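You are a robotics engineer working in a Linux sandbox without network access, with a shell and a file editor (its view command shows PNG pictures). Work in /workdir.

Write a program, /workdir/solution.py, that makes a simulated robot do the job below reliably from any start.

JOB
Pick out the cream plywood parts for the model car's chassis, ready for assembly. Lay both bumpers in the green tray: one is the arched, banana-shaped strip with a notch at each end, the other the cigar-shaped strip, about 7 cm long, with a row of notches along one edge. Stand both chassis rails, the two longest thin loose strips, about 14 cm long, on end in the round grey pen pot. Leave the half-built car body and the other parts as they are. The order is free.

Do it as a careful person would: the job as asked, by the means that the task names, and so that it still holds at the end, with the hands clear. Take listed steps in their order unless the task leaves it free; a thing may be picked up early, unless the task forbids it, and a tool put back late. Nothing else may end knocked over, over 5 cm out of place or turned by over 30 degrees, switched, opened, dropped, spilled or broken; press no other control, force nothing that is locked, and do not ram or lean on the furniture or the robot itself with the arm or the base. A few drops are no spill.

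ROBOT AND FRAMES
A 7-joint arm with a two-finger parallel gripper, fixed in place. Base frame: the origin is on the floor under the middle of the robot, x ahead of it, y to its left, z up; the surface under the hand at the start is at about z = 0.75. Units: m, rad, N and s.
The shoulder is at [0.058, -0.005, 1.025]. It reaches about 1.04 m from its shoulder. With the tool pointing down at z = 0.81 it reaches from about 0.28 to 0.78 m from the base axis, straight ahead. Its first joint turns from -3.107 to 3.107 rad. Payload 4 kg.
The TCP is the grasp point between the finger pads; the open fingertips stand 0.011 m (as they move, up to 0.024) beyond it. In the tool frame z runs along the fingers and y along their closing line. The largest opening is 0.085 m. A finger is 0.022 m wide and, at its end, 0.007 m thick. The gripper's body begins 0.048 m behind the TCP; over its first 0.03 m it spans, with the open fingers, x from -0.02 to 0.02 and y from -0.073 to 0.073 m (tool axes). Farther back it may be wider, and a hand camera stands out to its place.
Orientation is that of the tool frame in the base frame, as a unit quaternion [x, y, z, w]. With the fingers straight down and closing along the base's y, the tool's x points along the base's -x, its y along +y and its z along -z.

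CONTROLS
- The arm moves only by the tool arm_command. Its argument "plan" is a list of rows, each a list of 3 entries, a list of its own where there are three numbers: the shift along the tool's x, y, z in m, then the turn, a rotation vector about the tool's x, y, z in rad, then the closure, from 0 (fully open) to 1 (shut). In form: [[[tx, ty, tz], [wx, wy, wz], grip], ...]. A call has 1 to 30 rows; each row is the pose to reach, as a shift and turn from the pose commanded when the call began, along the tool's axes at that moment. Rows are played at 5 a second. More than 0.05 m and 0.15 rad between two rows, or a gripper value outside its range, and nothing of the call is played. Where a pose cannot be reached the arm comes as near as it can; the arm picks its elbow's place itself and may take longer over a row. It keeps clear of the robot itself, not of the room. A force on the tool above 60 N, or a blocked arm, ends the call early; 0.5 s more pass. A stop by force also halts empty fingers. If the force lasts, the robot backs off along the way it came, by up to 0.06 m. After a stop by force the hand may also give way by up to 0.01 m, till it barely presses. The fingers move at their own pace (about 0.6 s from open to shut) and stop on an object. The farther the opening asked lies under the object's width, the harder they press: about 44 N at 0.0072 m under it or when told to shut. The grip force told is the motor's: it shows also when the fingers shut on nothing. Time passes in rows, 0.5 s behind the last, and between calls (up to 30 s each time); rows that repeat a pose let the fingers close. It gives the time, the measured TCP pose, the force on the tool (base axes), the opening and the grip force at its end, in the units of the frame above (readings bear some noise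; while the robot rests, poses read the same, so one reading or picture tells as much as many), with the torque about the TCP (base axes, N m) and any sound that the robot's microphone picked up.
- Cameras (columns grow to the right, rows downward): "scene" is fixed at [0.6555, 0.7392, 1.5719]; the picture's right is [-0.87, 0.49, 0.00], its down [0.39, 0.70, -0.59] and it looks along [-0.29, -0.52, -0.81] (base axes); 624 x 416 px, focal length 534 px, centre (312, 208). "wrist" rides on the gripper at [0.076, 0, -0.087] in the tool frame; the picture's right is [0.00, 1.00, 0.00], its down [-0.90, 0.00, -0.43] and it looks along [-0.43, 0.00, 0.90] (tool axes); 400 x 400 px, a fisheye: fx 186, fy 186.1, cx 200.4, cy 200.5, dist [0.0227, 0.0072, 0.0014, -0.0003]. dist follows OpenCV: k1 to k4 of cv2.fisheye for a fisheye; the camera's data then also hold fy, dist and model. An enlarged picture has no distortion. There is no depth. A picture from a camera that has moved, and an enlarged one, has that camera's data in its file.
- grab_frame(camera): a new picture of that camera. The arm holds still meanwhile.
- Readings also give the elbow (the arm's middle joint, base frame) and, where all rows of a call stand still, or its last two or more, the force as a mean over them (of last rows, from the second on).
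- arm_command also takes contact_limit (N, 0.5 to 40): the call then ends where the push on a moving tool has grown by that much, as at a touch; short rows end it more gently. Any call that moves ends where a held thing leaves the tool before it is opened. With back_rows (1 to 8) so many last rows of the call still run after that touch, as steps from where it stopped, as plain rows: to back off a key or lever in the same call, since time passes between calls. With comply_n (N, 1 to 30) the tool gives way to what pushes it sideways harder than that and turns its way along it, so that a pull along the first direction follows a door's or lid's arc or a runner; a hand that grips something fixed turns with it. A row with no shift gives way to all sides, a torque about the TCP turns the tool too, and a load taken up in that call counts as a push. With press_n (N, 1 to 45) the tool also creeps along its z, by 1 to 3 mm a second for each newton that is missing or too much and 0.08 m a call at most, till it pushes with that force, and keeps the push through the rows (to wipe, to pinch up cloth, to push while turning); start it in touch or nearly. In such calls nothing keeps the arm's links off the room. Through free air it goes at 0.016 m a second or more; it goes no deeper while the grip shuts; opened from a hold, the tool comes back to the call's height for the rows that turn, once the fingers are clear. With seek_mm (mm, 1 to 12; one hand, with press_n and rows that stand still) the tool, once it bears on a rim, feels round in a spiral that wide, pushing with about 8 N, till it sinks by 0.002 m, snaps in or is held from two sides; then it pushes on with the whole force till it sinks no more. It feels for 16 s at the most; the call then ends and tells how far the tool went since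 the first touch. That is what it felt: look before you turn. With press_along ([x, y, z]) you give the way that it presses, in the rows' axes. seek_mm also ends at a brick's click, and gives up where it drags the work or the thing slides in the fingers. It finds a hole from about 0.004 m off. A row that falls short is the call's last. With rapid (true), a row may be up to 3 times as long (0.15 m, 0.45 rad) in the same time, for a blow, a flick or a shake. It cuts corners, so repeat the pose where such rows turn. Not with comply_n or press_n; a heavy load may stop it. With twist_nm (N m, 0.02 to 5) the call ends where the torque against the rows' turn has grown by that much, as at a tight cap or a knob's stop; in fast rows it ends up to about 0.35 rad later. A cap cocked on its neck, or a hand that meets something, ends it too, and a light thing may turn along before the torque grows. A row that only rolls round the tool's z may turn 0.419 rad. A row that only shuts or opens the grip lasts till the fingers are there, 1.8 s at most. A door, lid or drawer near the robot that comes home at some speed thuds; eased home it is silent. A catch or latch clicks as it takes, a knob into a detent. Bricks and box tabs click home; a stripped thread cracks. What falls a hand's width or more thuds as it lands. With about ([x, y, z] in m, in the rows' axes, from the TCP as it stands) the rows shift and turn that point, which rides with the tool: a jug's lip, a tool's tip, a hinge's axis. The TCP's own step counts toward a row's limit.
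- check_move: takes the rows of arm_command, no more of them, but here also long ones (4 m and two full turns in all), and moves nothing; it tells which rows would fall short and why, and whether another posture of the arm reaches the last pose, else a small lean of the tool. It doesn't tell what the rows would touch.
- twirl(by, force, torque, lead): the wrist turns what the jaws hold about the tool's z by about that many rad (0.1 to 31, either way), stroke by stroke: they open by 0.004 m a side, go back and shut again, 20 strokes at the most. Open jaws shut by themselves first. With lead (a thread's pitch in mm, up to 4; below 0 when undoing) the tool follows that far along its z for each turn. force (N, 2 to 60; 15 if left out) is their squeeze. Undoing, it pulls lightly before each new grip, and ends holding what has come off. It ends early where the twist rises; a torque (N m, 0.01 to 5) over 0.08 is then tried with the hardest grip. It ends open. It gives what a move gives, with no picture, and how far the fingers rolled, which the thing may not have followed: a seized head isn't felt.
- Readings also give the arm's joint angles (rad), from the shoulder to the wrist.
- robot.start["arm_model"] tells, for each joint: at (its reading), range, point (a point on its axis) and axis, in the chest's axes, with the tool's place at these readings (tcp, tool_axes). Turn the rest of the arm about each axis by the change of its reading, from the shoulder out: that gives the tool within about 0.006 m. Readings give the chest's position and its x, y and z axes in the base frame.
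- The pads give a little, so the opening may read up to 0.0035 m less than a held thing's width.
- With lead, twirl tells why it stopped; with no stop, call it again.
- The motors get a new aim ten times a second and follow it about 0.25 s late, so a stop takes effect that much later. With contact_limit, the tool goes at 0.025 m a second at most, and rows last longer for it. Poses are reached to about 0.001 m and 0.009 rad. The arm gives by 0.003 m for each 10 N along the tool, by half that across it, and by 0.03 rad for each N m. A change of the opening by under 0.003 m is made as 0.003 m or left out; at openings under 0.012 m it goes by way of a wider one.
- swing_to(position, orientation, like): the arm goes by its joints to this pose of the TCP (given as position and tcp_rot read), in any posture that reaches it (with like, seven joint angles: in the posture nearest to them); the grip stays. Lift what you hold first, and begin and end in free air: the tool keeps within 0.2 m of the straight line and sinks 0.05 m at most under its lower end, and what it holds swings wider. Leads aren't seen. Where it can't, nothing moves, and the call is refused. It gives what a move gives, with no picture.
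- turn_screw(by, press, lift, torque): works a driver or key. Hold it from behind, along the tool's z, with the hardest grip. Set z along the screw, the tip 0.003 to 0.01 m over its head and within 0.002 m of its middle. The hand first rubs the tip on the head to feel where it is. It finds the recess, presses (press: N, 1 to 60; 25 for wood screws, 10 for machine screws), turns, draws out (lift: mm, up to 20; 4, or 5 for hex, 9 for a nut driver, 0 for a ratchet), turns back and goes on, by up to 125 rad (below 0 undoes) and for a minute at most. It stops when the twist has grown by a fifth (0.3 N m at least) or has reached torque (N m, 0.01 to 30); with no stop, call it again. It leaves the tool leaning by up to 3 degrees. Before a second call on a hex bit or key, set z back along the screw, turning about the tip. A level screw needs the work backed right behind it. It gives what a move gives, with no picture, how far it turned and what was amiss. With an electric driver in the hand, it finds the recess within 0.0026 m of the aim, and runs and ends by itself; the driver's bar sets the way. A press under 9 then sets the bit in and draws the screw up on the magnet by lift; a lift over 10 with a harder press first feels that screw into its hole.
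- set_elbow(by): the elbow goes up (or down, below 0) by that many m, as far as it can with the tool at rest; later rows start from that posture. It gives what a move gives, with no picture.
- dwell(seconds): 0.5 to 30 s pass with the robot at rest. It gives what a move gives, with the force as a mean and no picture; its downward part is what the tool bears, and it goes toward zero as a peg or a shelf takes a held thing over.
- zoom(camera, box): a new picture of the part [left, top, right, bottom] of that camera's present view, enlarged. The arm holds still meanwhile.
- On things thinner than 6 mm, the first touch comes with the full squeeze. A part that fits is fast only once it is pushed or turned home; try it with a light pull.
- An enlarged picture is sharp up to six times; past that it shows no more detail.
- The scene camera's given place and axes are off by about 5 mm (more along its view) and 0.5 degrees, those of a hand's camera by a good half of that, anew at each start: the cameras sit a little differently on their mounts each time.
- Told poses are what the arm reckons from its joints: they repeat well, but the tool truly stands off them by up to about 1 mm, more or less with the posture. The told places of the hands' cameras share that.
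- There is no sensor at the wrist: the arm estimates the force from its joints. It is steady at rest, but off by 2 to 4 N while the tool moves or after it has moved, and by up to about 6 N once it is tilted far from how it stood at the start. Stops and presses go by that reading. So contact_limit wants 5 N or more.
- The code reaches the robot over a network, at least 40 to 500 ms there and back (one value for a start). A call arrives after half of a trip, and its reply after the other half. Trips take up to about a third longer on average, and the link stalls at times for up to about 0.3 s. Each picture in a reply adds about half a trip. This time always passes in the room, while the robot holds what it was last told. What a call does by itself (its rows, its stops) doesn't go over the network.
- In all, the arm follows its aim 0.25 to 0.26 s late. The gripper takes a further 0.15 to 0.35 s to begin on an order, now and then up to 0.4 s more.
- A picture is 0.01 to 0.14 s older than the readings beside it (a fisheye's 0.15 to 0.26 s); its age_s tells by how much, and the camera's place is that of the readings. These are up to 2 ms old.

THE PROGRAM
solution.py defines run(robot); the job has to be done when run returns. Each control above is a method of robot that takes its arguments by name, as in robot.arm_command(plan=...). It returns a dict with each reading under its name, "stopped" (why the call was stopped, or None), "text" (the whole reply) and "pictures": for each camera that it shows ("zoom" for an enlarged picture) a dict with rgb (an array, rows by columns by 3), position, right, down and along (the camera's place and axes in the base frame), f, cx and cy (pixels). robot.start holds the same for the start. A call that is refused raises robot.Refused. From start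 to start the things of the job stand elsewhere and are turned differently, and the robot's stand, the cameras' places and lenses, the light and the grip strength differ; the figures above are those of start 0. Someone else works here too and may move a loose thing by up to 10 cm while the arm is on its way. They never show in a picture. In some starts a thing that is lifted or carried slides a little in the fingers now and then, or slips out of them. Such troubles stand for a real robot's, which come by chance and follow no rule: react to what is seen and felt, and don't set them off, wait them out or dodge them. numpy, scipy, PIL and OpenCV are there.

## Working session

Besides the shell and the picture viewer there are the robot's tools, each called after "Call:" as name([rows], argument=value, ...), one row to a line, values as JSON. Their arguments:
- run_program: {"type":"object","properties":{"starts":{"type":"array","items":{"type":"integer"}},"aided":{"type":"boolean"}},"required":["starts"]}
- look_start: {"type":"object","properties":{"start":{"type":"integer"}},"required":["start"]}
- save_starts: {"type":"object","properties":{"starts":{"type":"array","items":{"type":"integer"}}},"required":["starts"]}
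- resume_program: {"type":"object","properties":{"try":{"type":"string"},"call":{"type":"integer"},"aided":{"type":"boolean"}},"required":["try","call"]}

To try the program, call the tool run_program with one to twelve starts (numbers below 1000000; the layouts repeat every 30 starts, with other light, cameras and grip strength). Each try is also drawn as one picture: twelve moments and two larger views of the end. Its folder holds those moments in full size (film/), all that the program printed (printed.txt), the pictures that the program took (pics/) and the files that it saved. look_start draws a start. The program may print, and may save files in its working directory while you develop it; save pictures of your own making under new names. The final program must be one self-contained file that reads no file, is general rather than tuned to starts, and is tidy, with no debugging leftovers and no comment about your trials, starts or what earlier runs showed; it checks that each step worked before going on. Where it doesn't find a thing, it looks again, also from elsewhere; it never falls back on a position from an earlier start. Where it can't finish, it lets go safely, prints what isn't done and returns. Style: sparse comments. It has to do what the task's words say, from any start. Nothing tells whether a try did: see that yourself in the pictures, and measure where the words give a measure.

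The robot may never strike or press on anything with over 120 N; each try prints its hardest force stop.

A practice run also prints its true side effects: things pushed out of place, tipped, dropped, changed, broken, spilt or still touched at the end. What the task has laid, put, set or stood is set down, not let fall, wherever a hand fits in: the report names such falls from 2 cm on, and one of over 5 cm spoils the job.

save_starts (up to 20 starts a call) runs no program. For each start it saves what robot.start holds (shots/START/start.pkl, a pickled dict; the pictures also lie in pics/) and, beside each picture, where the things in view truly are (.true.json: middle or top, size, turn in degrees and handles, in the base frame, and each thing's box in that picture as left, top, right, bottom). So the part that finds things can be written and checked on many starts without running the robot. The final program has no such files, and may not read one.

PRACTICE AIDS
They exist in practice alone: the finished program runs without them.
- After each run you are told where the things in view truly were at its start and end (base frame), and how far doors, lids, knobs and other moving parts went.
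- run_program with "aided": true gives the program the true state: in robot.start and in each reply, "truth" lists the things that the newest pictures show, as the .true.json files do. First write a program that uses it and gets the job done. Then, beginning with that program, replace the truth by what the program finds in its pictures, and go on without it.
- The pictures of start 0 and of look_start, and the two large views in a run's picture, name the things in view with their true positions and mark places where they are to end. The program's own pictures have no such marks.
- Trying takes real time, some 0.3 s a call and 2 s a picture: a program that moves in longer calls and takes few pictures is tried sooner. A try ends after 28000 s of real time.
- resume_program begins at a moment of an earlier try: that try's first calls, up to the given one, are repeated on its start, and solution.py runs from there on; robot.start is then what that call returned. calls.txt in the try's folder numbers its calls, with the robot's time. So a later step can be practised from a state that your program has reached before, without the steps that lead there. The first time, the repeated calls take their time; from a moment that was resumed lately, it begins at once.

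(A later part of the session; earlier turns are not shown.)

View /workdir/dev/scenes0.png

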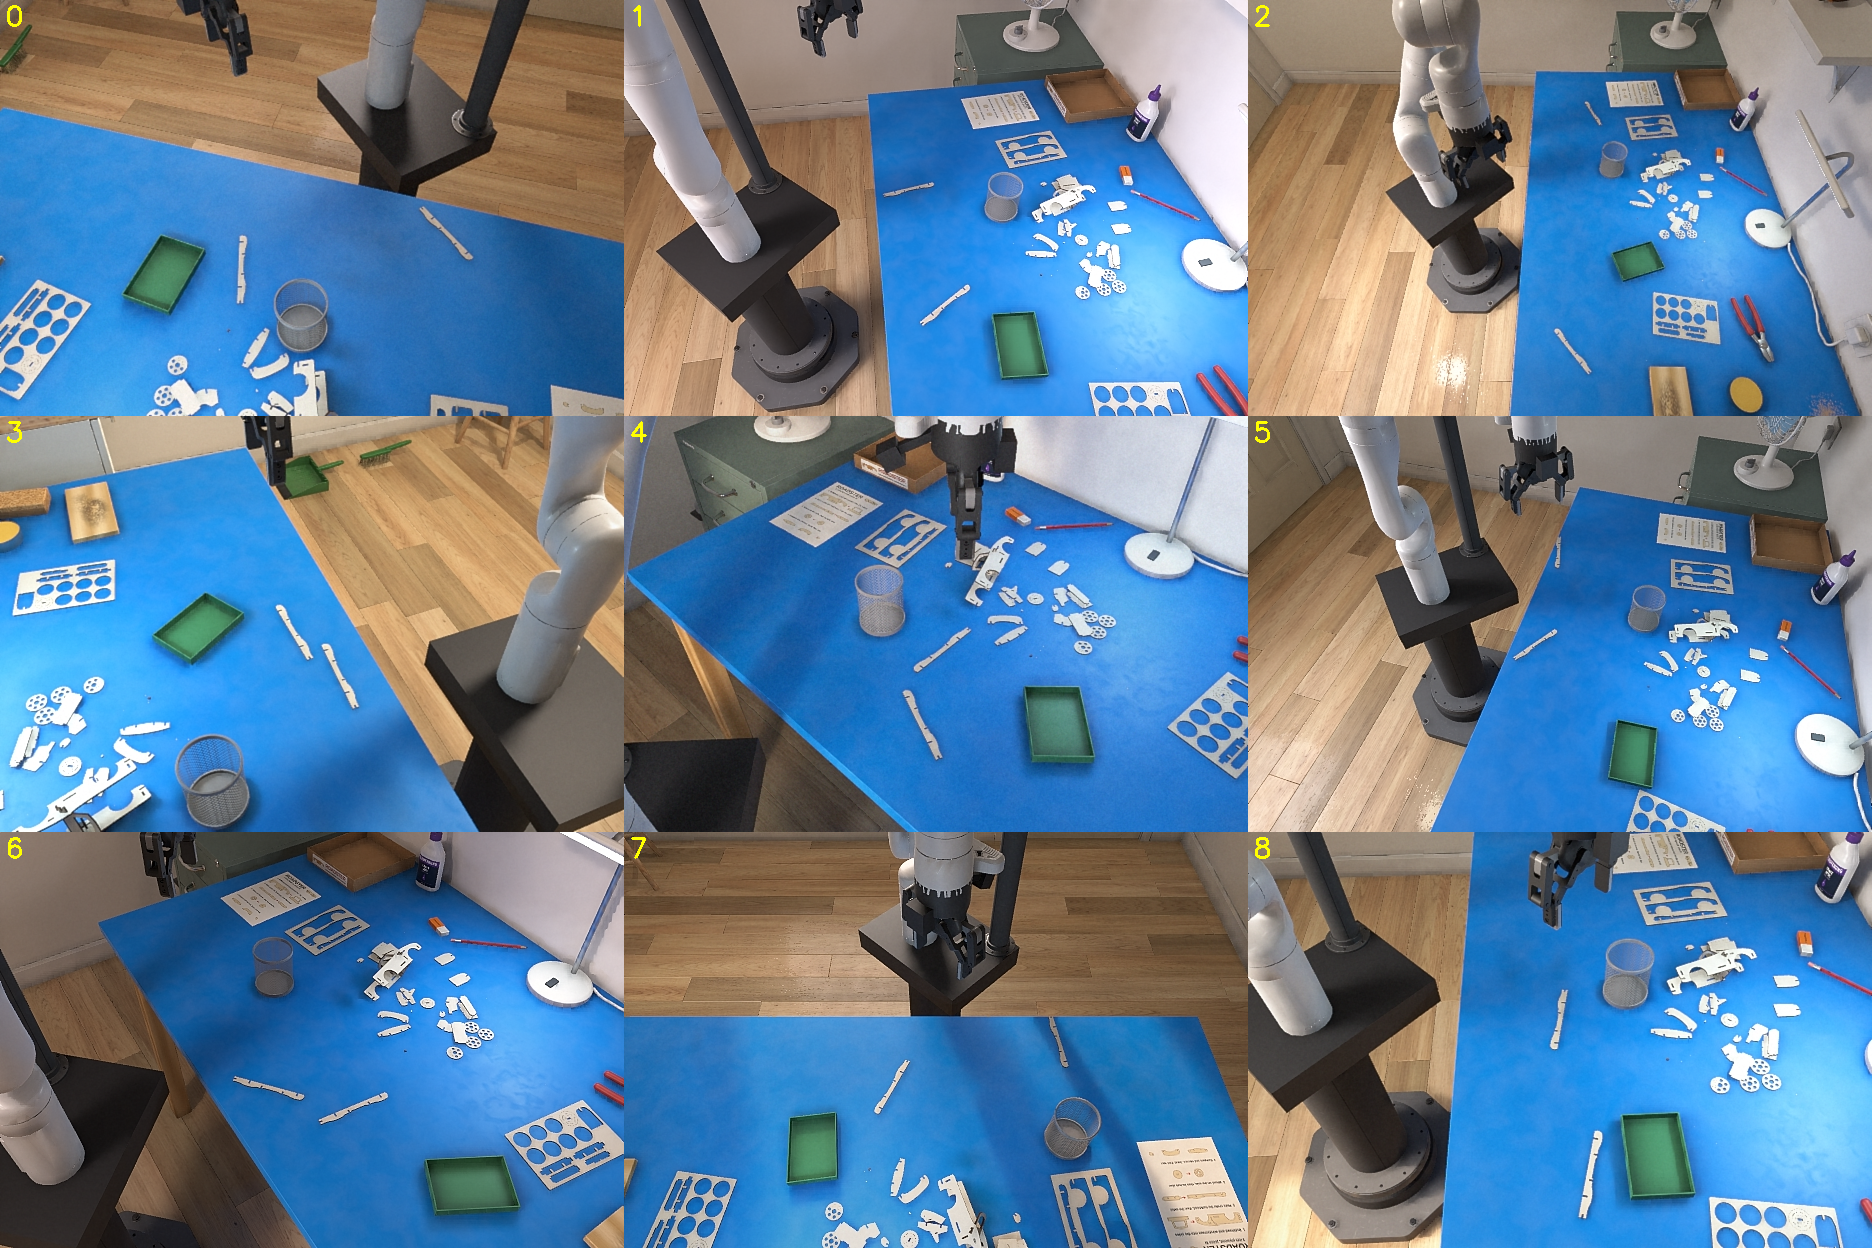

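View /workdir/dev/scenes1.png

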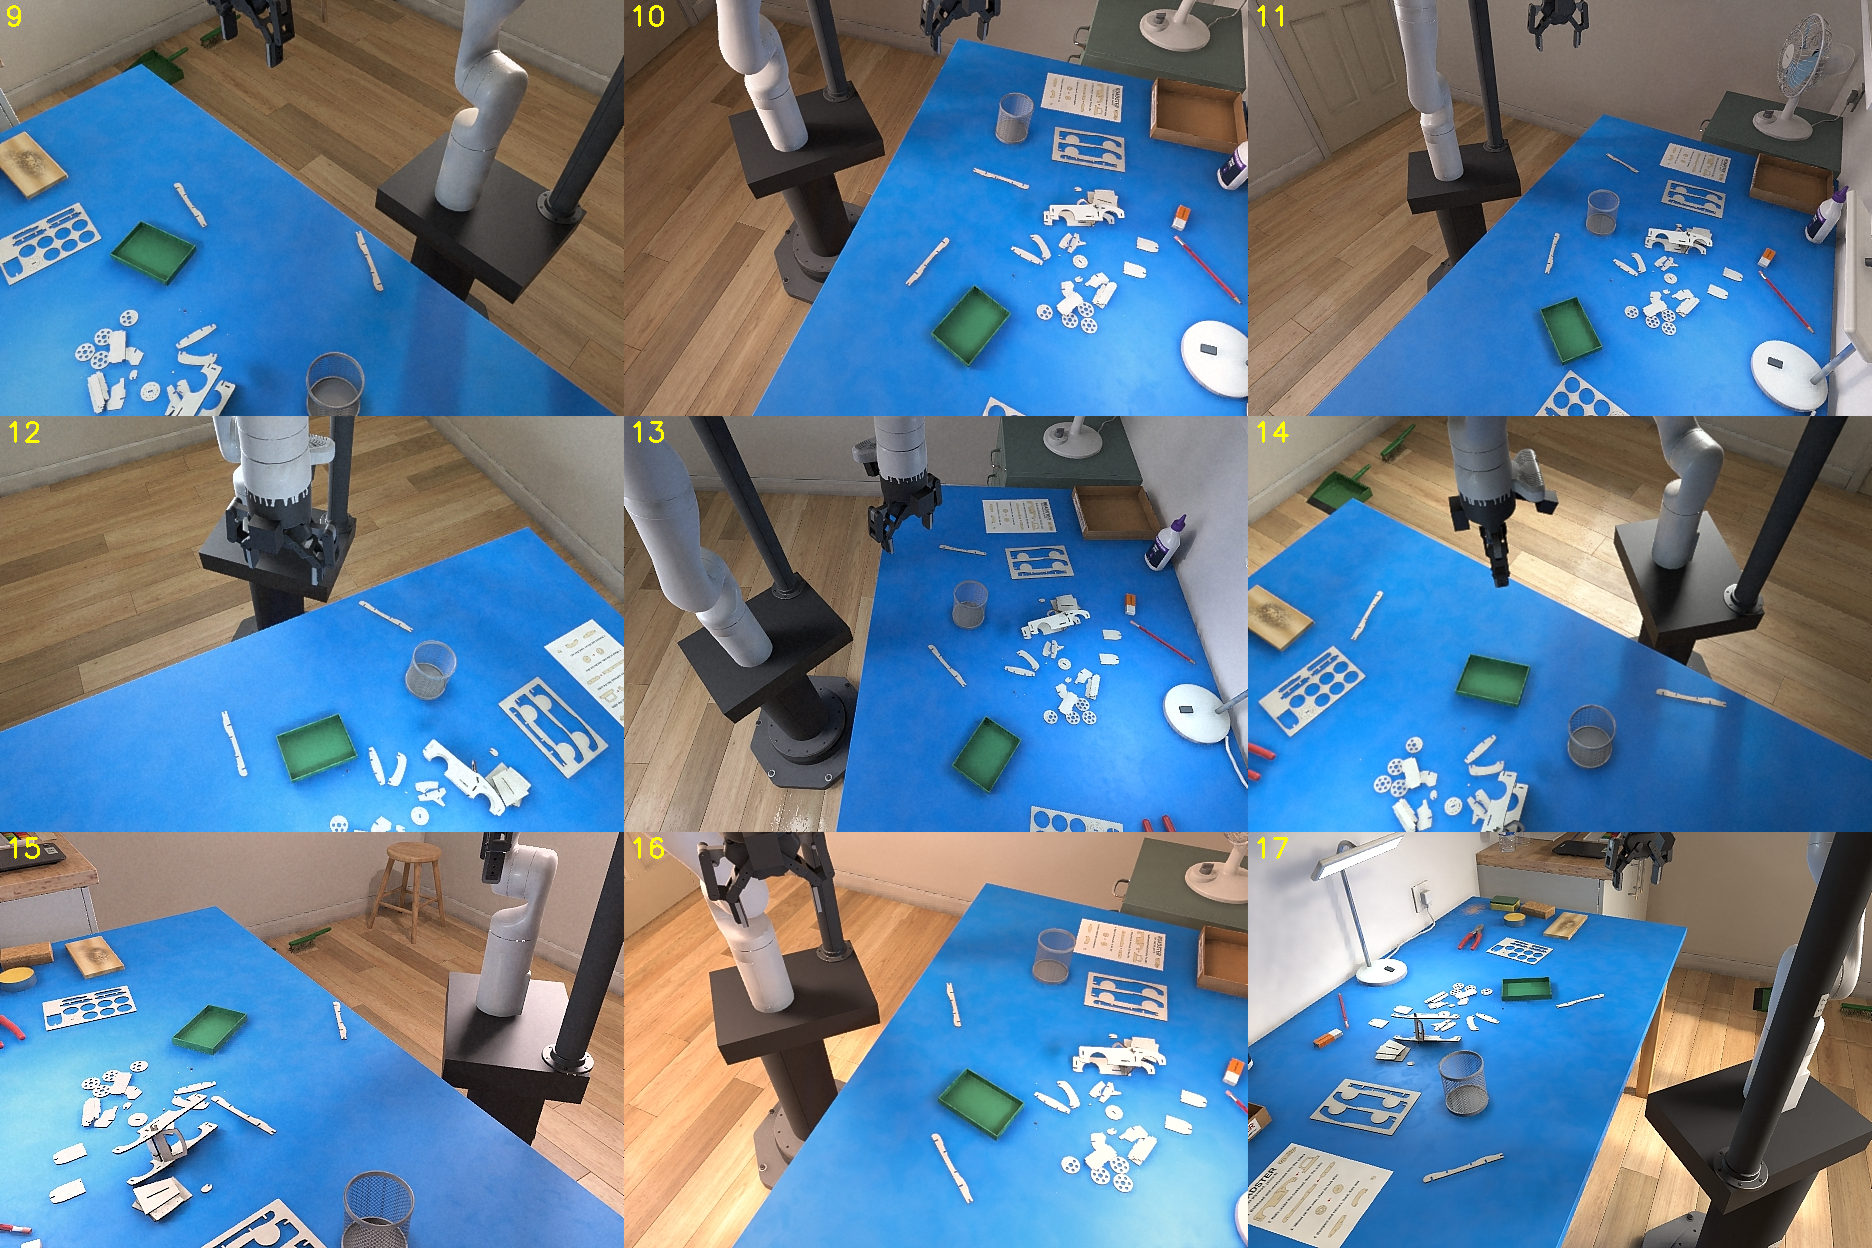

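View /workdir/dev/scenes2.png

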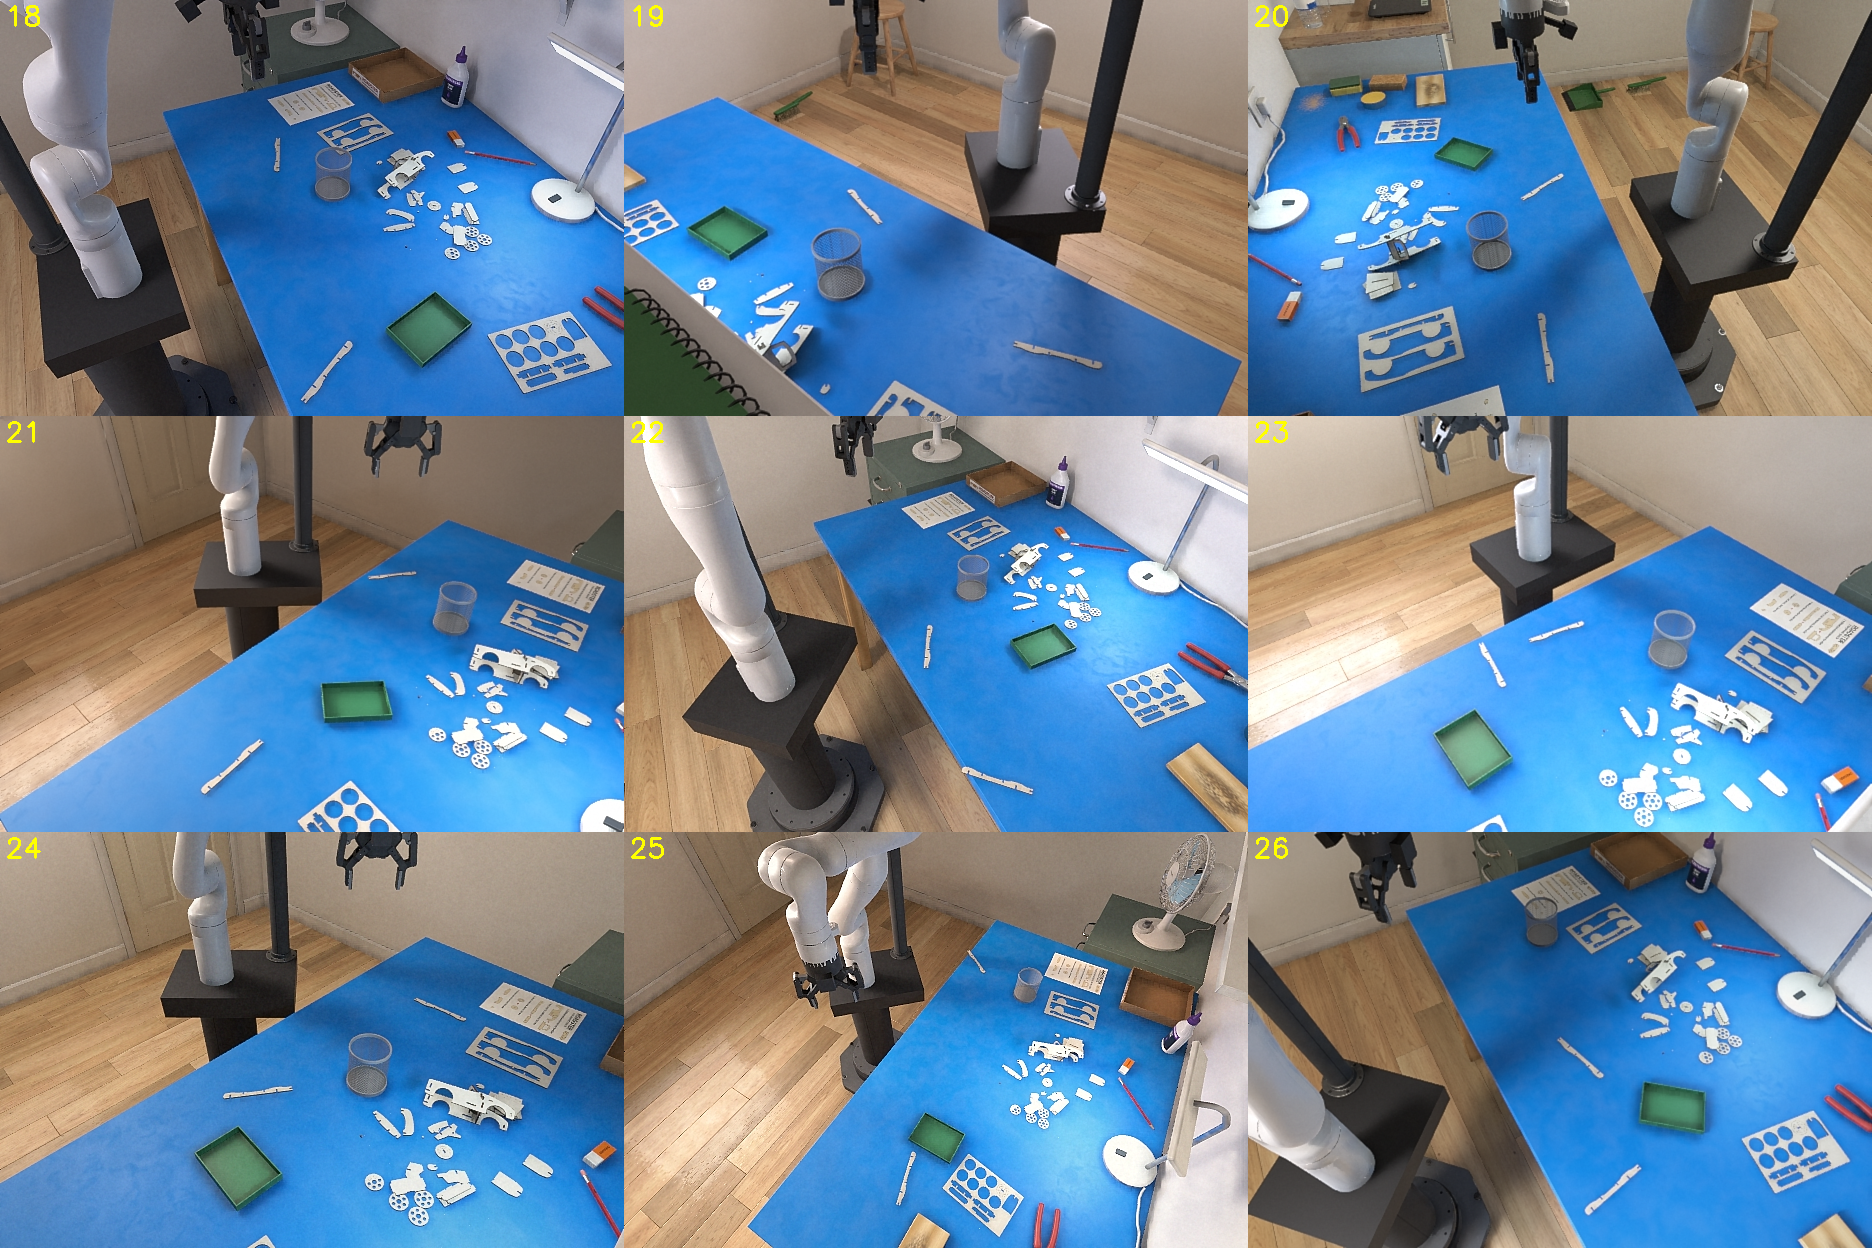

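```bash
cd /workdir; cat > dev/lib0.py <<'E'
import pickle, time
import numpy as np, cv2
from scipy.spatial.transform import Rotation as Rot

def unit(v):
    v=np.asarray(v,float); return v/np.linalg.norm(v)
def rotv(v): return Rot.from_rotvec(v).as_matrix()
def tip_len(gap): return 0.011+np.sqrt(0.0575**2-(gap/2-0.0055)**2)-0.044
def tool_rot(yaw,tilt=0.0):
    """tool x heads along yaw; tilt>0 swings fingers toward +x heading"""
    u=np.array([np.cos(yaw),np.sin(yaw),0]); Z=np.array([0,0,1.])
    z=-np.cos(tilt)*Z+np.sin(tilt)*u; x=np.cos(tilt)*u+np.sin(tilt)*Z
    return np.column_stack([x,np.cross(z,x),z])
class Kin:
    def __init__(s,st):
        m=st['arm_model']; C=np.array(st['chest axes']).T; c=np.array(st['chest position'])
        s.at=np.array(m['at']); s.lo,s.hi=np.array(m['range']).T
        s.P=np.array(m['point'])@C.T+c; A=np.array(m['axis'])@C.T; s.A=A/np.linalg.norm(A,axis=1)[:,None]
        s.p0=C@np.array(m['tcp'])+c; s.R0=Rot.from_matrix(C@np.array(m['tool_axes']).T).as_matrix()
    def fk(s,q):
        R=np.eye(3); t=np.zeros(3); P=[];A=[]
        for i in range(7):
            P.append(R@s.P[i]+t); A.append(R@s.A[i])
            r=cv2.Rodrigues(s.A[i]*(q[i]-s.at[i]))[0]
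            t=R@(s.P[i]-r@s.P[i])+t; R=R@r
        return R@s.p0+t,R@s.R0,np.array(P),np.array(A)
    def ik(s,p,R,q,it=60):
        q=np.array(q,float)
        for k in range(it):
            pp,RR,P,A=s.fk(q)
            e=np.r_[p-pp,0.3*cv2.Rodrigues(R@RR.T)[0].ravel()]
            if np.linalg.norm(e)<1e-4: break
            J=np.vstack([np.cross(A,pp-P).T,0.3*A.T])
            d=J.T@np.linalg.solve(J@J.T+1e-4*np.eye(6),e)
            q=np.clip(q+d*min(1,0.4/np.abs(d).max()),s.lo+0.02,s.hi-0.02)
        return q,np.linalg.norm(e)
class Bot:
    def __init__(s,robot):
        s.r=robot; s.kin=Kin(robot.start); s.last=robot.start; s.grip=0.0; s.log=[]
        s.p=np.array(robot.start['position']); s.R=Rot.from_quat(robot.start['tcp_rot']).as_matrix()
    def note(s,tag,r):
        s.last=r; s.log.append((tag,r))
        print(tag,'t',r.get('t'),'stop',r['stopped'],'p',r.get('position'),'F',r.get('ft_force'),'gap',r.get('finger_gap'),r.get('grasp_force'),'q',r.get('joint angles'),list(r.get('pictures',{})))
        return r
    def meas(s): return np.array(s.last['position']),Rot.from_quat(s.last['tcp_rot']).as_matrix()
    def move(s,p,R=None,grip=None,step=0.03,hold=0,tag='move',**kw):
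        R=s.R if R is None else R; p=np.array(p,float)
        if grip is not None: s.grip=float(grip)
        d=s.R.T@(p-s.p); w=Rot.from_matrix(s.R.T@R).as_rotvec()
        n=int(max(1,np.ceil(np.linalg.norm(d)/step),np.ceil(np.linalg.norm(w)/0.12)))
        rows=[[list(d*k/n),list(w*k/n),s.grip] for k in range(1,n+1)]; rows+=rows[-1:]*hold
        r=s.note(tag,s.r.arm_command(plan=rows,**kw))
        if r['stopped']: s.p,s.R=s.meas()
        else: s.p,s.R=p,R
        return r
    def swing(s,p,R,like=None):
        kw={} if like is None else {'like':[float(v) for v in like]}
        r=s.note('swing',s.r.swing_to(position=[float(v) for v in p],orientation=[float(v) for v in Rot.from_matrix(R).as_quat()],**kw))
        s.p,s.R=np.array(p,float),R
        return r
    def zoom(s,cam,box):
        r=s.r.zoom(camera=cam,box=[int(v) for v in box]); s.log.append(('zoom',r)); return r
    def grab(s,cam):
        r=s.r.grab_frame(camera=cam); s.log.append(('grab',r)); return r
    def save(s): pickle.dump(s.log,open('log.pkl','wb'))
def project(c,P):
    d=np.asarray(P)-c['position']; x,y,z=d@c['right'],d@c['down'],d@c['along']
    if c.get('model')=='fisheye':
        r=np.hypot(x,y)+1e-12; t=np.arctan2(r,z); k=c['dist']; t2=t*t
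        g=t*(1+t2*(k[0]+t2*(k[1]+t2*(k[2]+t2*k[3]))))/r
        return np.stack([c['cx']+c['f']*x*g,c['cy']+c['fy']*y*g],-1)
    z=np.maximum(z,1e-6)
    return np.stack([c['cx']+c['f']*x/z,c['cy']+c.get('fy',c['f'])*y/z],-1)
E
cat > dev/e1.py <<'E'
def run(robot):
    b=Bot(robot)
    T=[t for t in robot.start['truth'] if 'centre' in t] if isinstance(robot.start['truth'],list) else robot.start['truth']
    print(T)
    get=lambda n:[t for t in T if t['name']==n]
    try:
        sc=robot.start['pictures']['scene']
        fb=np.array(get('front bumper')[0]['centre'])
        uv=project(sc,fb+[0,0.02,0])
        r=b.zoom('scene',[uv[0]-60,uv[1]-40,uv[0]+60,uv[1]+40]); print(r['text'], {k:(v if k!='rgb' else v.shape) for k,v in r['pictures']['zoom'].items()})
        r=b.zoom('wrist',[100,100,300,300]); print(r['text'], {k:(v if k!='rgb' else v.shape) for k,v in r['pictures']['zoom'].items()})
        r=b.zoom('wrist',[240,130,390,230]); print(r['text'], {k:(v if k!='rgb' else v.shape) for k,v in r['pictures']['zoom'].items()})
        R=tool_rot(np.radians(215))
        r=b.move([fb[0]+0.0,fb[1]+0.02,0.92],R); print(r['text'])
        r=b.grab('wrist'); print(r['text'])
        uv=project(r['pictures']['wrist'],fb+[0,0.02,0])
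        b.zoom('wrist',[uv[0]-50,uv[1]-50,uv[0]+50,uv[1]+50])
        b.zoom('wrist',[uv[0]-110,uv[1]-110,uv[0]+110,uv[1]+110])
        r=b.grab('scene')
        rail=get('chassis rail')[0]; c=np.array(rail['centre']); yaw=np.radians(rail['yaw']); u=np.array([np.cos(yaw),np.sin(yaw),0])
        b.move(c+[0,0,0.19],tool_rot(yaw+np.pi))
        b.move(c+[0,0,0.08],grip=1-0.03/0.085,hold=3)
        r=b.grab('wrist')
        b.zoom('wrist',[80,70,320,310])
        uv=project(sc,b.p+[0,0,0.07]); b.zoom('scene',[uv[0]-120,uv[1]-80,uv[0]+120,uv[1]+80])
        b.move([c[0],c[1],0.75+0.024+0.008])
        b.zoom('wrist',[140,150,260,270])
        r=b.move([c[0],c[1],0.75+0.024-0.005],step=0.001,contact_limit=5); print(r['text'])
        r=b.note('dwell',robot.dwell(seconds=1))
        b.move(b.p+[0,0,0.001],hold=1)
        b.move(b.p+[0,0,0.001],hold=1)
        b.move(b.p+[0,0,0.001],hold=1)
        b.move(b.p+[0,0,0.05],hold=1)
        q,e=b.kin.ik(np.array([0.5,0.1,0.95]),tool_rot(0.3,0.5),[0.2,0.5,0,1.5,0,1,0]); print(q,e)
        b.move(b.p+[0,0,0.15],hold=1)
        r=b.swing([0.5,0.1,0.95],tool_rot(0.3,0.5),q); print(r['text'])
        print(b.kin.fk(r['joint angles'])[0])
        b.move(b.p+[0,0,-0.05],hold=1)
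        print(robot.check_move(plan=[[[0,0,0.05],[0,0,0],0.5],[[0.5,0,0.05],[0,0,0],0.5]]))
    finally: b.save()
E
cat dev/lib0.py dev/e1.py > solution.py
```

```text
(no output)
```

Call:
run_program(starts=[0], aided=true)

```text
start 0: the program ran to its end; ended at 32 s after 25 calls; force stops 0; side effects: none; picture: runs/003_start0/film.png
truly, at the start (base frame, m): front bumper middle [0.577, 0.403, 0.751], turned 33.0 degrees; parts tray top [0.658, 0.207, 0.751], turned 40.0 degrees; rear bumper middle [0.571, 0.444, 0.751], turned -4.0 degrees; chassis rail middle [0.535, 0.259, 0.751], turned 64.0 degrees; pen pot middle [0.497, 0.411, 0.799], turned -54.0 degrees; chassis rail middle [0.177, 0.374, 0.751], turned -85.0 degrees; parts tray middle [0.658, 0.207, 0.758], turned 40.0 degrees
truly, at the end (base frame, m): front bumper middle [0.577, 0.403, 0.751], turned 33.0 degrees; parts tray top [0.658, 0.207, 0.751], turned 40.0 degrees; rear bumper middle [0.571, 0.444, 0.751], turned -4.0 degrees; chassis rail middle [0.535, 0.259, 0.751], turned 64.0 degrees; pen pot middle [0.497, 0.411, 0.799], turned -54.0 degrees; chassis rail middle [0.177, 0.374, 0.751], turned -85.0 degrees; parts tray middle [0.658, 0.207, 0.758], turned 40.0 degrees; spoked wheel middle [0.697, 0.369, 0.751], turned 51.0 degrees; floor plate middle [0.704, 0.423, 0.754], turned -78.0 degrees; seat side middle [0.684, 0.435, 0.751], turned -23.0 degrees; spoked wheel middle [0.731, 0.405, 0.751], turned 55.0 degrees; dashboard middle [0.583, 0.5, 0.751], turned -64.0 degrees; wing mirror middle [0.668, 0.47, 0.751], turned -71.0 degrees; plywood sheet middle [0.891, 0.205, 0.751], turned 37.0 degrees; spoked wheel middle [0.727, 0.445, 0.751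], turned 39.0 degrees; spoked wheel middle [0.756, 0.432, 0.751], turned 1.0 degrees
shoulder); short by 0.102 m and 0.0 rad; no clear posture reaches the last pose from here)', 'would fall short': 'row 2 (row 2: joint 4 at its end (1 is at the shoulder); short by 0.102 m and 0.0 rad; no clear posture reaches the last pose from here)', 'truth': [{'name': 'front bumper', 'centre': [0.577, 0.403, 0.751], 'size': [0.071, 0.016, 0.003], 'yaw': 33.0, 'tilt': 0, 'foot_top_z': [0.75, 0.753]}, {'name': 'parts tray', 'top': [0.658, 0.207, 0.751], 'size': [0.124, 0.084], 'yaw': 40.0}, {'name': 'rear bumper', 'centre': [0.571, 0.444, 0.751], 'size': [0.063, 0.021, 0.003], 'yaw': -4.0, 'tilt': 0, 'foot_top_z': [0.75, 0.753]}, {'name': 'chassis rail', 'centre': [0.535, 0.259, 0.751], 'size': [0.137, 0.013, 0.003], 'yaw': 64.0, 'tilt': 0, 'foot_top_z': [0.75, 0.753]}, {'name': 'pen pot', 'centre': [0.497, 0.411, 0.799], 'size': [0.08, 0.08, 0.098], 'yaw': -54.0, 'tilt': 0, 'foot_top_z': [0.75, 0.848]}, {'name': 'chassis rail', 'centre': [0.177, 0.374, 0.751], 'size': [0.137, 0.013, 0.003], 'yaw': -85.0, 'tilt': 0, 'foot_top_z': [0.75, 0.753]}, {'name': 'parts tray', 'centre': [0.658, 0.207, 0.758], 'size': [0.13, 0.09, 0.016], 'yaw': 40.0, 'tilt': 0, 'foot_top_z': [0.75, 0.766]}, {'name': 'spoked wheel', 'centre': [0.697, 0.369, 0.751], 'size': [0.031, 0.031, 0.003], 'yaw': 51.0, 'tilt': 0, 'foot_top_z': [0.75, 0.753]}, {'name': 'floor plate', 'centre': [0.704, 0.423, 0.754], 'size': [0.056, 0.026, 0.003], 'yaw': -78.0, 'tilt': 0, 'foot_top_z': [0.753, 0.756]}, {'name': 'seat side', 'centre': [0.684, 0.435, 0.751], 'size': [0.051, 0.027, 0.003], 'yaw': -23.0, 'tilt': 0, 'foot_top_z': [0.75, 0.753]}, {'name': 'spoked wheel', 'centre': [0.731, 0.405, 0.751], 'size': [0.031, 0.031, 0.003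], 'yaw': 55.0, 'tilt': 0, 'foot_top_z': [0.75, 0.753]}, {'name': 'dashboard', 'centre': [0.583, 0.5, 0.751], 'size': [0.043, 0.019, 0.003], 'yaw': -64.0, 'tilt': 0, 'foot_top_z': [0.75, 0.753]}, {'name': 'wing mirror', 'centre': [0.668, 0.47, 0.751], 'size': [0.015, 0.013, 0.003], 'yaw': -71.0, 'tilt': 0, 'foot_top_z': [0.75, 0.753]}, {'name': 'plywood sheet', 'centre': [0.891, 0.205, 0.751], 'size': [0.174, 0.114, 0.003], 'yaw': 37.0, 'tilt': 0, 'foot_top_z': [0.75, 0.753]}, {'name': 'spoked wheel', 'centre': [0.727, 0.445, 0.751], 'size': [0.031, 0.031, 0.003], 'yaw': 39.0, 'tilt': 0, 'foot_top_z': [0.75, 0.753]}, {'name': 'spoked wheel', 'centre': [0.756, 0.432, 0.751], 'size': [0.031, 0.031, 0.003], 'yaw': 1.0, 'tilt': 0, 'foot_top_z': [0.75, 0.753]}], 'pictures': {}}
```

```bash
cd /workdir/runs/003_start0; ls . pics; cut -c1-420 printed.txt | grep -v '^truth' | grep -v "^\[{" | head -120; cat calls.txt | cut -c1-120
```

```text
.:
calls.txt
film
film.png
log.pkl
pics
printed.txt
solution.py

pics:
000_scene.json
000_scene.png
000_wrist.json
000_wrist.png
001_zoom.json
001_zoom.png
002_zoom.json
002_zoom.png
003_zoom.json
003_zoom.png
005_wrist.json
005_wrist.png
006_zoom.json
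006_zoom.png
007_zoom.json
007_zoom.png
008_scene.json
008_scene.png
011_wrist.json
011_wrist.png
012_zoom.json
012_zoom.png
013_zoom.json
013_zoom.png
016_zoom.json
016_zoom.png
5.20 times; it has an f, cx and cy of its own {'position': array([0.6555, 0.7392, 1.5719]), 'right': array([-0.8725,  0.4886,  0.    ]), 'down': array([ 0.394 ,  0.7036, -0.5913]), 'along': array([-0.2889, -0.5159, -0.8064]), 'f': 2778.3, 'cx': 598.0, 'cy': -551.2, 'age_s': 0.129, 'rgb': (416, 624, 3)}
1.63 times; it has an f, cx and cy of its own {'position': array([0.3723, 0.0987, 1.1656]), 'right': array([-7.0e-04,  1.0e+00,  1.7e-03]), 'down': array([ 9.024e-01, -1.000e-04,  4.310e-01]), 'along': array([ 0.431 ,  0.0019, -0.9024]), 'f': 303.9, 'cx': 200.8, 'cy': 201.1, 'age_s': 0.241, 'rgb': (400, 400, 3)}
1.52 times; it has an f, cx and cy of its own {'position': array([0.3723, 0.0988, 1.1656]), 'right': array([-7.0e-04,  1.0e+00,  1.6e-03]), 'down': array([ 9.023e-01, -1.000e-04,  4.310e-01]), 'along': array([ 0.431 ,  0.0018, -0.9023]), 'f': 281.8, 'cx': -61.2, 'cy': 251.8, 'age_s': 0.241, 'rgb': (400, 400, 3)}
move t 3.8 stop None p [0.5767, 0.4231, 0.9189] F [0.5, -0.5, -1.3] gap 0.0851 0.0 q [0.49, 1.11, -0.836, 0.604, 0.724, 1.602, 2.827] []
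t: 3.8
position: [0.5767, 0.4231, 0.9189]
tcp_rot: [-0.301, 0.954, 0.0, -0.004]
ft_force: [0.5, -0.5, -1.3]
wrist_torque: [-0.01, -0.04, -0.11]
finger_gap: 0.0851
grasp_force: 0.0
joint angles: [0.49, 1.11, -0.836, 0.604, 0.724, 1.602, 2.827]
elbow: [0.3941, 0.1701, 1.216]
joints allow a turn about the tool's z of: [6.109, -0.175]
chest position: [0.0, 0.0001, 1.0247]
chest axes: [[1.0, 0.0, 0.0], [0.0, 1.0, 0.0], [0.0, 0.0, 1.0]]
taken
move t 6.6 stop None p [0.5347, 0.2585, 0.9408] F [1.3, 0.9, -0.6] gap 0.0851 0.1 q [-0.066, 1.068, -1.454, 1.286, 1.056, 1.607, 3.06] []
move t 8.6 stop None p [0.5343, 0.2588, 0.8308] F [1.5, 0.2, -0.9] gap 0.0304 0.0 q [-0.075, 1.206, -1.354, 1.428, 1.175, 1.428, 2.976] []
move t 10.3 stop None p [0.5341, 0.2589, 0.7821] F [0.7, -0.2, -1.0] gap 0.0304 0.0 q [-0.072, 1.278, -1.311, 1.463, 1.243, 1.361, 2.943] []
move t 13.7 stop stopped in row 12: the force on the tool changed by as much as was asked; the commanded pose now lies on the row's line, as far along as the tool got p [0.5345, 0.2585, 0.7734] F [0.9, 0.5, 0.3] gap 0.0304 0.5 q [-0.072, 1.286, -1.299, 1.464, 1.251, 1.346, 2.941] []
t: 13.7
position: [0.5345, 0.2585, 0.7734]
tcp_rot: [-0.53, 0.848, -0.001, -0.002]
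ft_force: [0.9, 0.5, 0.3]
wrist_torque: [-0.16, 0.12, 0.01]
finger_gap: 0.0304
grasp_force: 0.5
joint angles: [-0.072, 1.286, -1.299, 1.464, 1.251, 1.346, 2.941]
elbow: [0.4611, -0.0391, 1.148]
joints allow a turn about the tool's z of: [6.283, -0.175]
chest position: [0.0, 0.0001, 1.0247]
chest axes: [[1.0, 0.0, 0.0], [0.0, 1.0, 0.0], [0.0, 0.0, 1.0]]
stopped in row 12: the force on the tool changed by as much as was asked; the commanded pose now lies on the row's line, as far along as the tool got
dwell t 15.3 stop None p [0.5346, 0.2585, 0.7734] F [0.9, 0.7, 0.0] gap 0.0304 0.0 q [-0.072, 1.288, -1.299, 1.464, 1.251, 1.346, 2.941] []
move t 16.4 stop None p [0.5347, 0.2584, 0.7748] F [1.2, -0.1, -0.8] gap 0.0304 0.1 q [-0.072, 1.285, -1.3, 1.464, 1.25, 1.347, 2.943] []
move t 17.4 stop None p [0.5347, 0.2585, 0.7756] F [0.7, 0.3, -1.0] gap 0.0304 0.0 q [-0.072, 1.285, -1.3, 1.464, 1.248, 1.349, 2.943] []
move t 18.4 stop None p [0.5348, 0.2585, 0.7767] F [1.1, -0.4, -1.6] gap 0.0304 0.0 q [-0.072, 1.283, -1.3, 1.463, 1.246, 1.351, 2.943] []
move t 19.6 stop None p [0.5347, 0.2587, 0.8264] F [1.2, 0.4, -1.1] gap 0.0304 0.1 q [-0.075, 1.204, -1.34, 1.431, 1.171, 1.412, 2.978] []
[ 0.08353139  0.18561762 -0.11196805  2.14834583 -0.10587597  0.31317248
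  0.20378973] 7.535246178280963e-06
move t 21.7 stop None p [0.5343, 0.2581, 0.9762] F [1.6, -0.5, -2.1] gap 0.0304 0.2 q [-0.052, 1.072, -1.555, 1.218, 1.093, 1.728, 3.061] []
swing t 30.7 stop None p [0.4997, 0.0998, 0.9498] F [1.6, 1.1, -1.3] gap 0.0304 0.0 q [0.058, 0.187, -0.141, 2.147, -0.093, 0.314, 0.188] []
t: 30.7
position: [0.4997, 0.0998, 0.9498]
tcp_rot: [0.958, 0.144, 0.244, -0.038]
ft_force: [1.6, 1.1, -1.3]
wrist_torque: [-0.16, 0.04, 0.08]
finger_gap: 0.0304
grasp_force: 0.0
joint angles: [0.058, 0.187, -0.141, 2.147, -0.093, 0.314, 0.188]
elbow: [0.138, -0.001, 1.4378]
chest position: [0.0, 0.0001, 1.0247]
chest axes: [[1.0, 0.0, 0.0], [0.0, 1.0, 0.0], [0.0, 0.0, 1.0]]
[0.49980751 0.10057617 0.95008028]
move t 31.9 stop None p [0.4995, 0.1, 0.9001] F [2.6, 1.1, -1.1] gap 0.0304 0.1 q [0.061, 0.298, -0.147, 2.227, -0.093, 0.124, 0.197] []
{'stopped': None, 'text': 'would fall short: row 2 (row 2: joint 4 at its end (1 is at the shoulder); short by 0.102 m and 0.0 rad; no clear posture reaches the last pose from here)', 'would fall short': 'row 2 (row 2: joint 4 at its end (1 is at the shoulder); short by 0.102 m and 0.0 rad; no clear posture reaches the last pose from here)', 'truth': [{'name': 'front bumper', 'centre': [0.577, 0.403, 0.751], 'size': 
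1 0.1 s zoom
2 0.3 s zoom
3 0.5 s zoom
4 3.8 s arm_command
5 4.0 s grab_frame
6 4.2 s zoom
7 4.4 s zoom
8 4.6 s grab_frame
9 6.6 s arm_command
10 8.6 s arm_command
11 8.8 s grab_frame
12 8.9 s zoom
13 9.1 s zoom
14 10.3 s arm_command
15 10.5 s zoom
16 13.7 s arm_command
17 15.3 s dwell
18 16.4 s arm_command
19 17.4 s arm_command
20 18.4 s arm_command
21 19.6 s arm_command
22 21.7 s arm_command
23 30.7 s swing_to
24 31.9 s arm_command
25 32.0 s check_move
```

View /workdir/runs/003_start0/film.png

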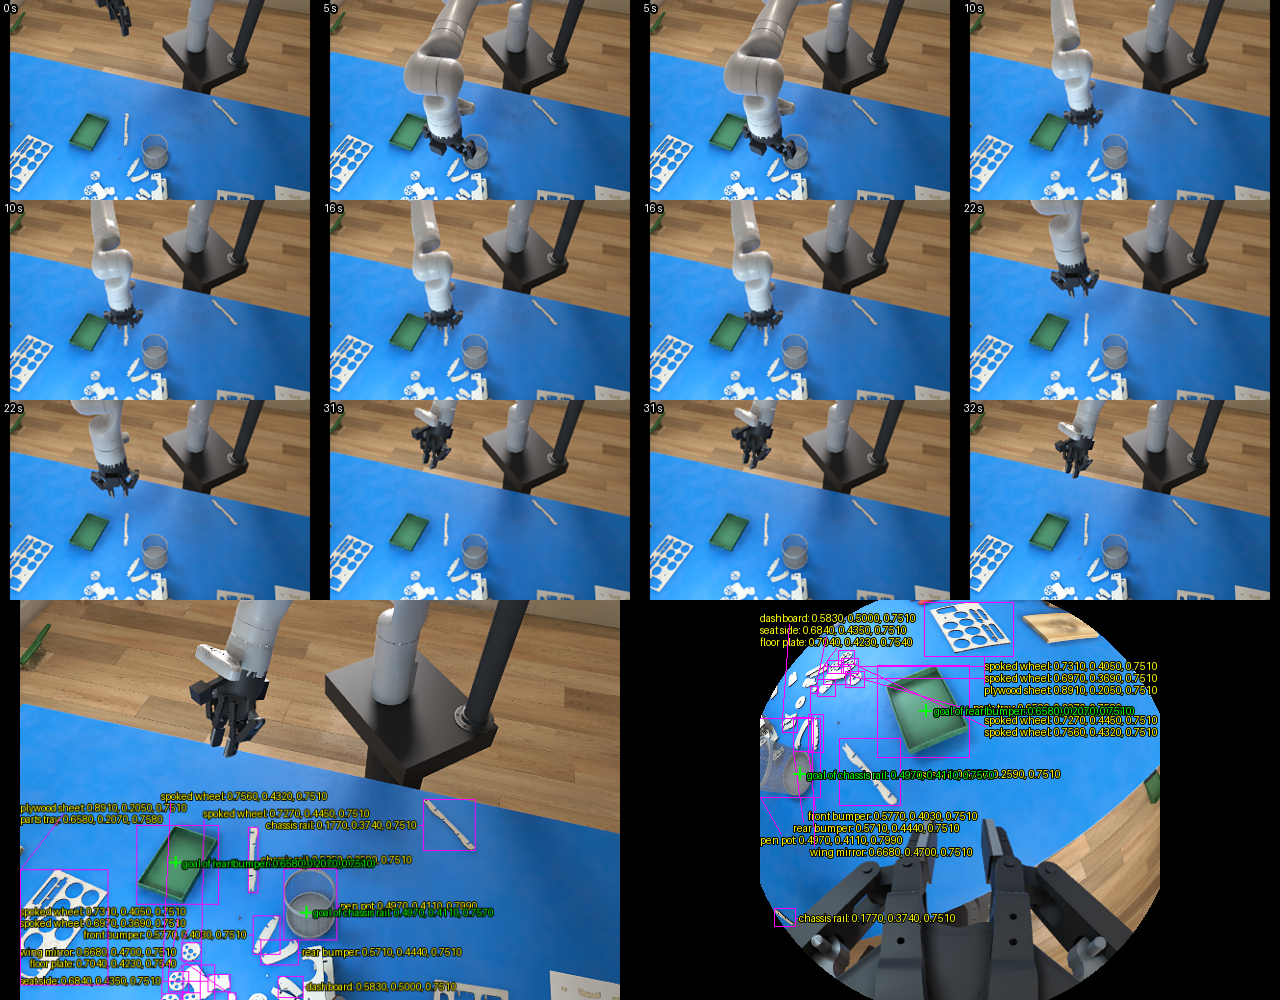

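```bash
cd /workdir; cat > dev/sheet.py <<'E'
import sys,numpy as np,cv2
from PIL import Image
out=sys.argv[1]; cols=int(sys.argv[2]); fs=sys.argv[3:]
ims=[np.array(Image.open(f).convert('RGB')) for f in fs]
h=max(i.shape[0] for i in ims); w=max(i.shape[1] for i in ims)
rows=(len(ims)+cols-1)//cols
S=np.zeros((rows*h,cols*w,3),np.uint8)
for k,(i,f) in enumerate(zip(ims,fs)):
    i=i.copy(); cv2.putText(i,f.split('/')[-1][:-4],(3,14),0,0.5,(255,255,0),1)
    S[k//cols*h:k//cols*h+i.shape[0],k%cols*w:k%cols*w+i.shape[1]]=i
Image.fromarray(S).save(out)
E
cd runs/003_start0/pics; python3 ../../../dev/sheet.py ../../../dev/s.png 3 001_zoom.png 002_zoom.png 003_zoom.png 005_wrist.png 006_zoom.png 007_zoom.png 012_zoom.png 013_zoom.png 016_zoom.png; cat 006_zoom.json 007_zoom.json 012_zoom.json 016_zoom.json
```

```text
{"position": [0.5143, 0.3787, 1.0063], "right": [-0.5744, 0.8186, 0.0016], "down": [0.741, 0.519, 0.426], "along": [0.3479, 0.246, -0.9047], "f": 686.9, "cx": 205.6, "cy": 312.1, "age_s": 0.226}{"position": [0.5143, 0.3785, 1.0063], "right": [-0.5742, 0.8187, 0.0019], "down": [0.7411, 0.5187, 0.4263], "along": [0.3479, 0.2463, -0.9046], "f": 242.1, "cx": 203.1, "cy": 260.2, "age_s": 0.246}{"position": [0.5009, 0.1899, 0.9183], "right": [-0.8993, 0.4373, -0.0], "down": [0.3955, 0.8134, 0.4266], "along": [0.1865, 0.3836, -0.9044], "f": 220.8, "cx": 200.7, "cy": 222.9, "age_s": 0.236}{"position": [0.5014, 0.1897, 0.8694], "right": [-0.8994, 0.4371, -0.0002], "down": [0.3954, 0.8136, 0.4263], "along": [0.1864, 0.3833, -0.9046], "f": 572.8, "cx": 201.4, "cy": 166.4, "age_s": 0.251}
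```

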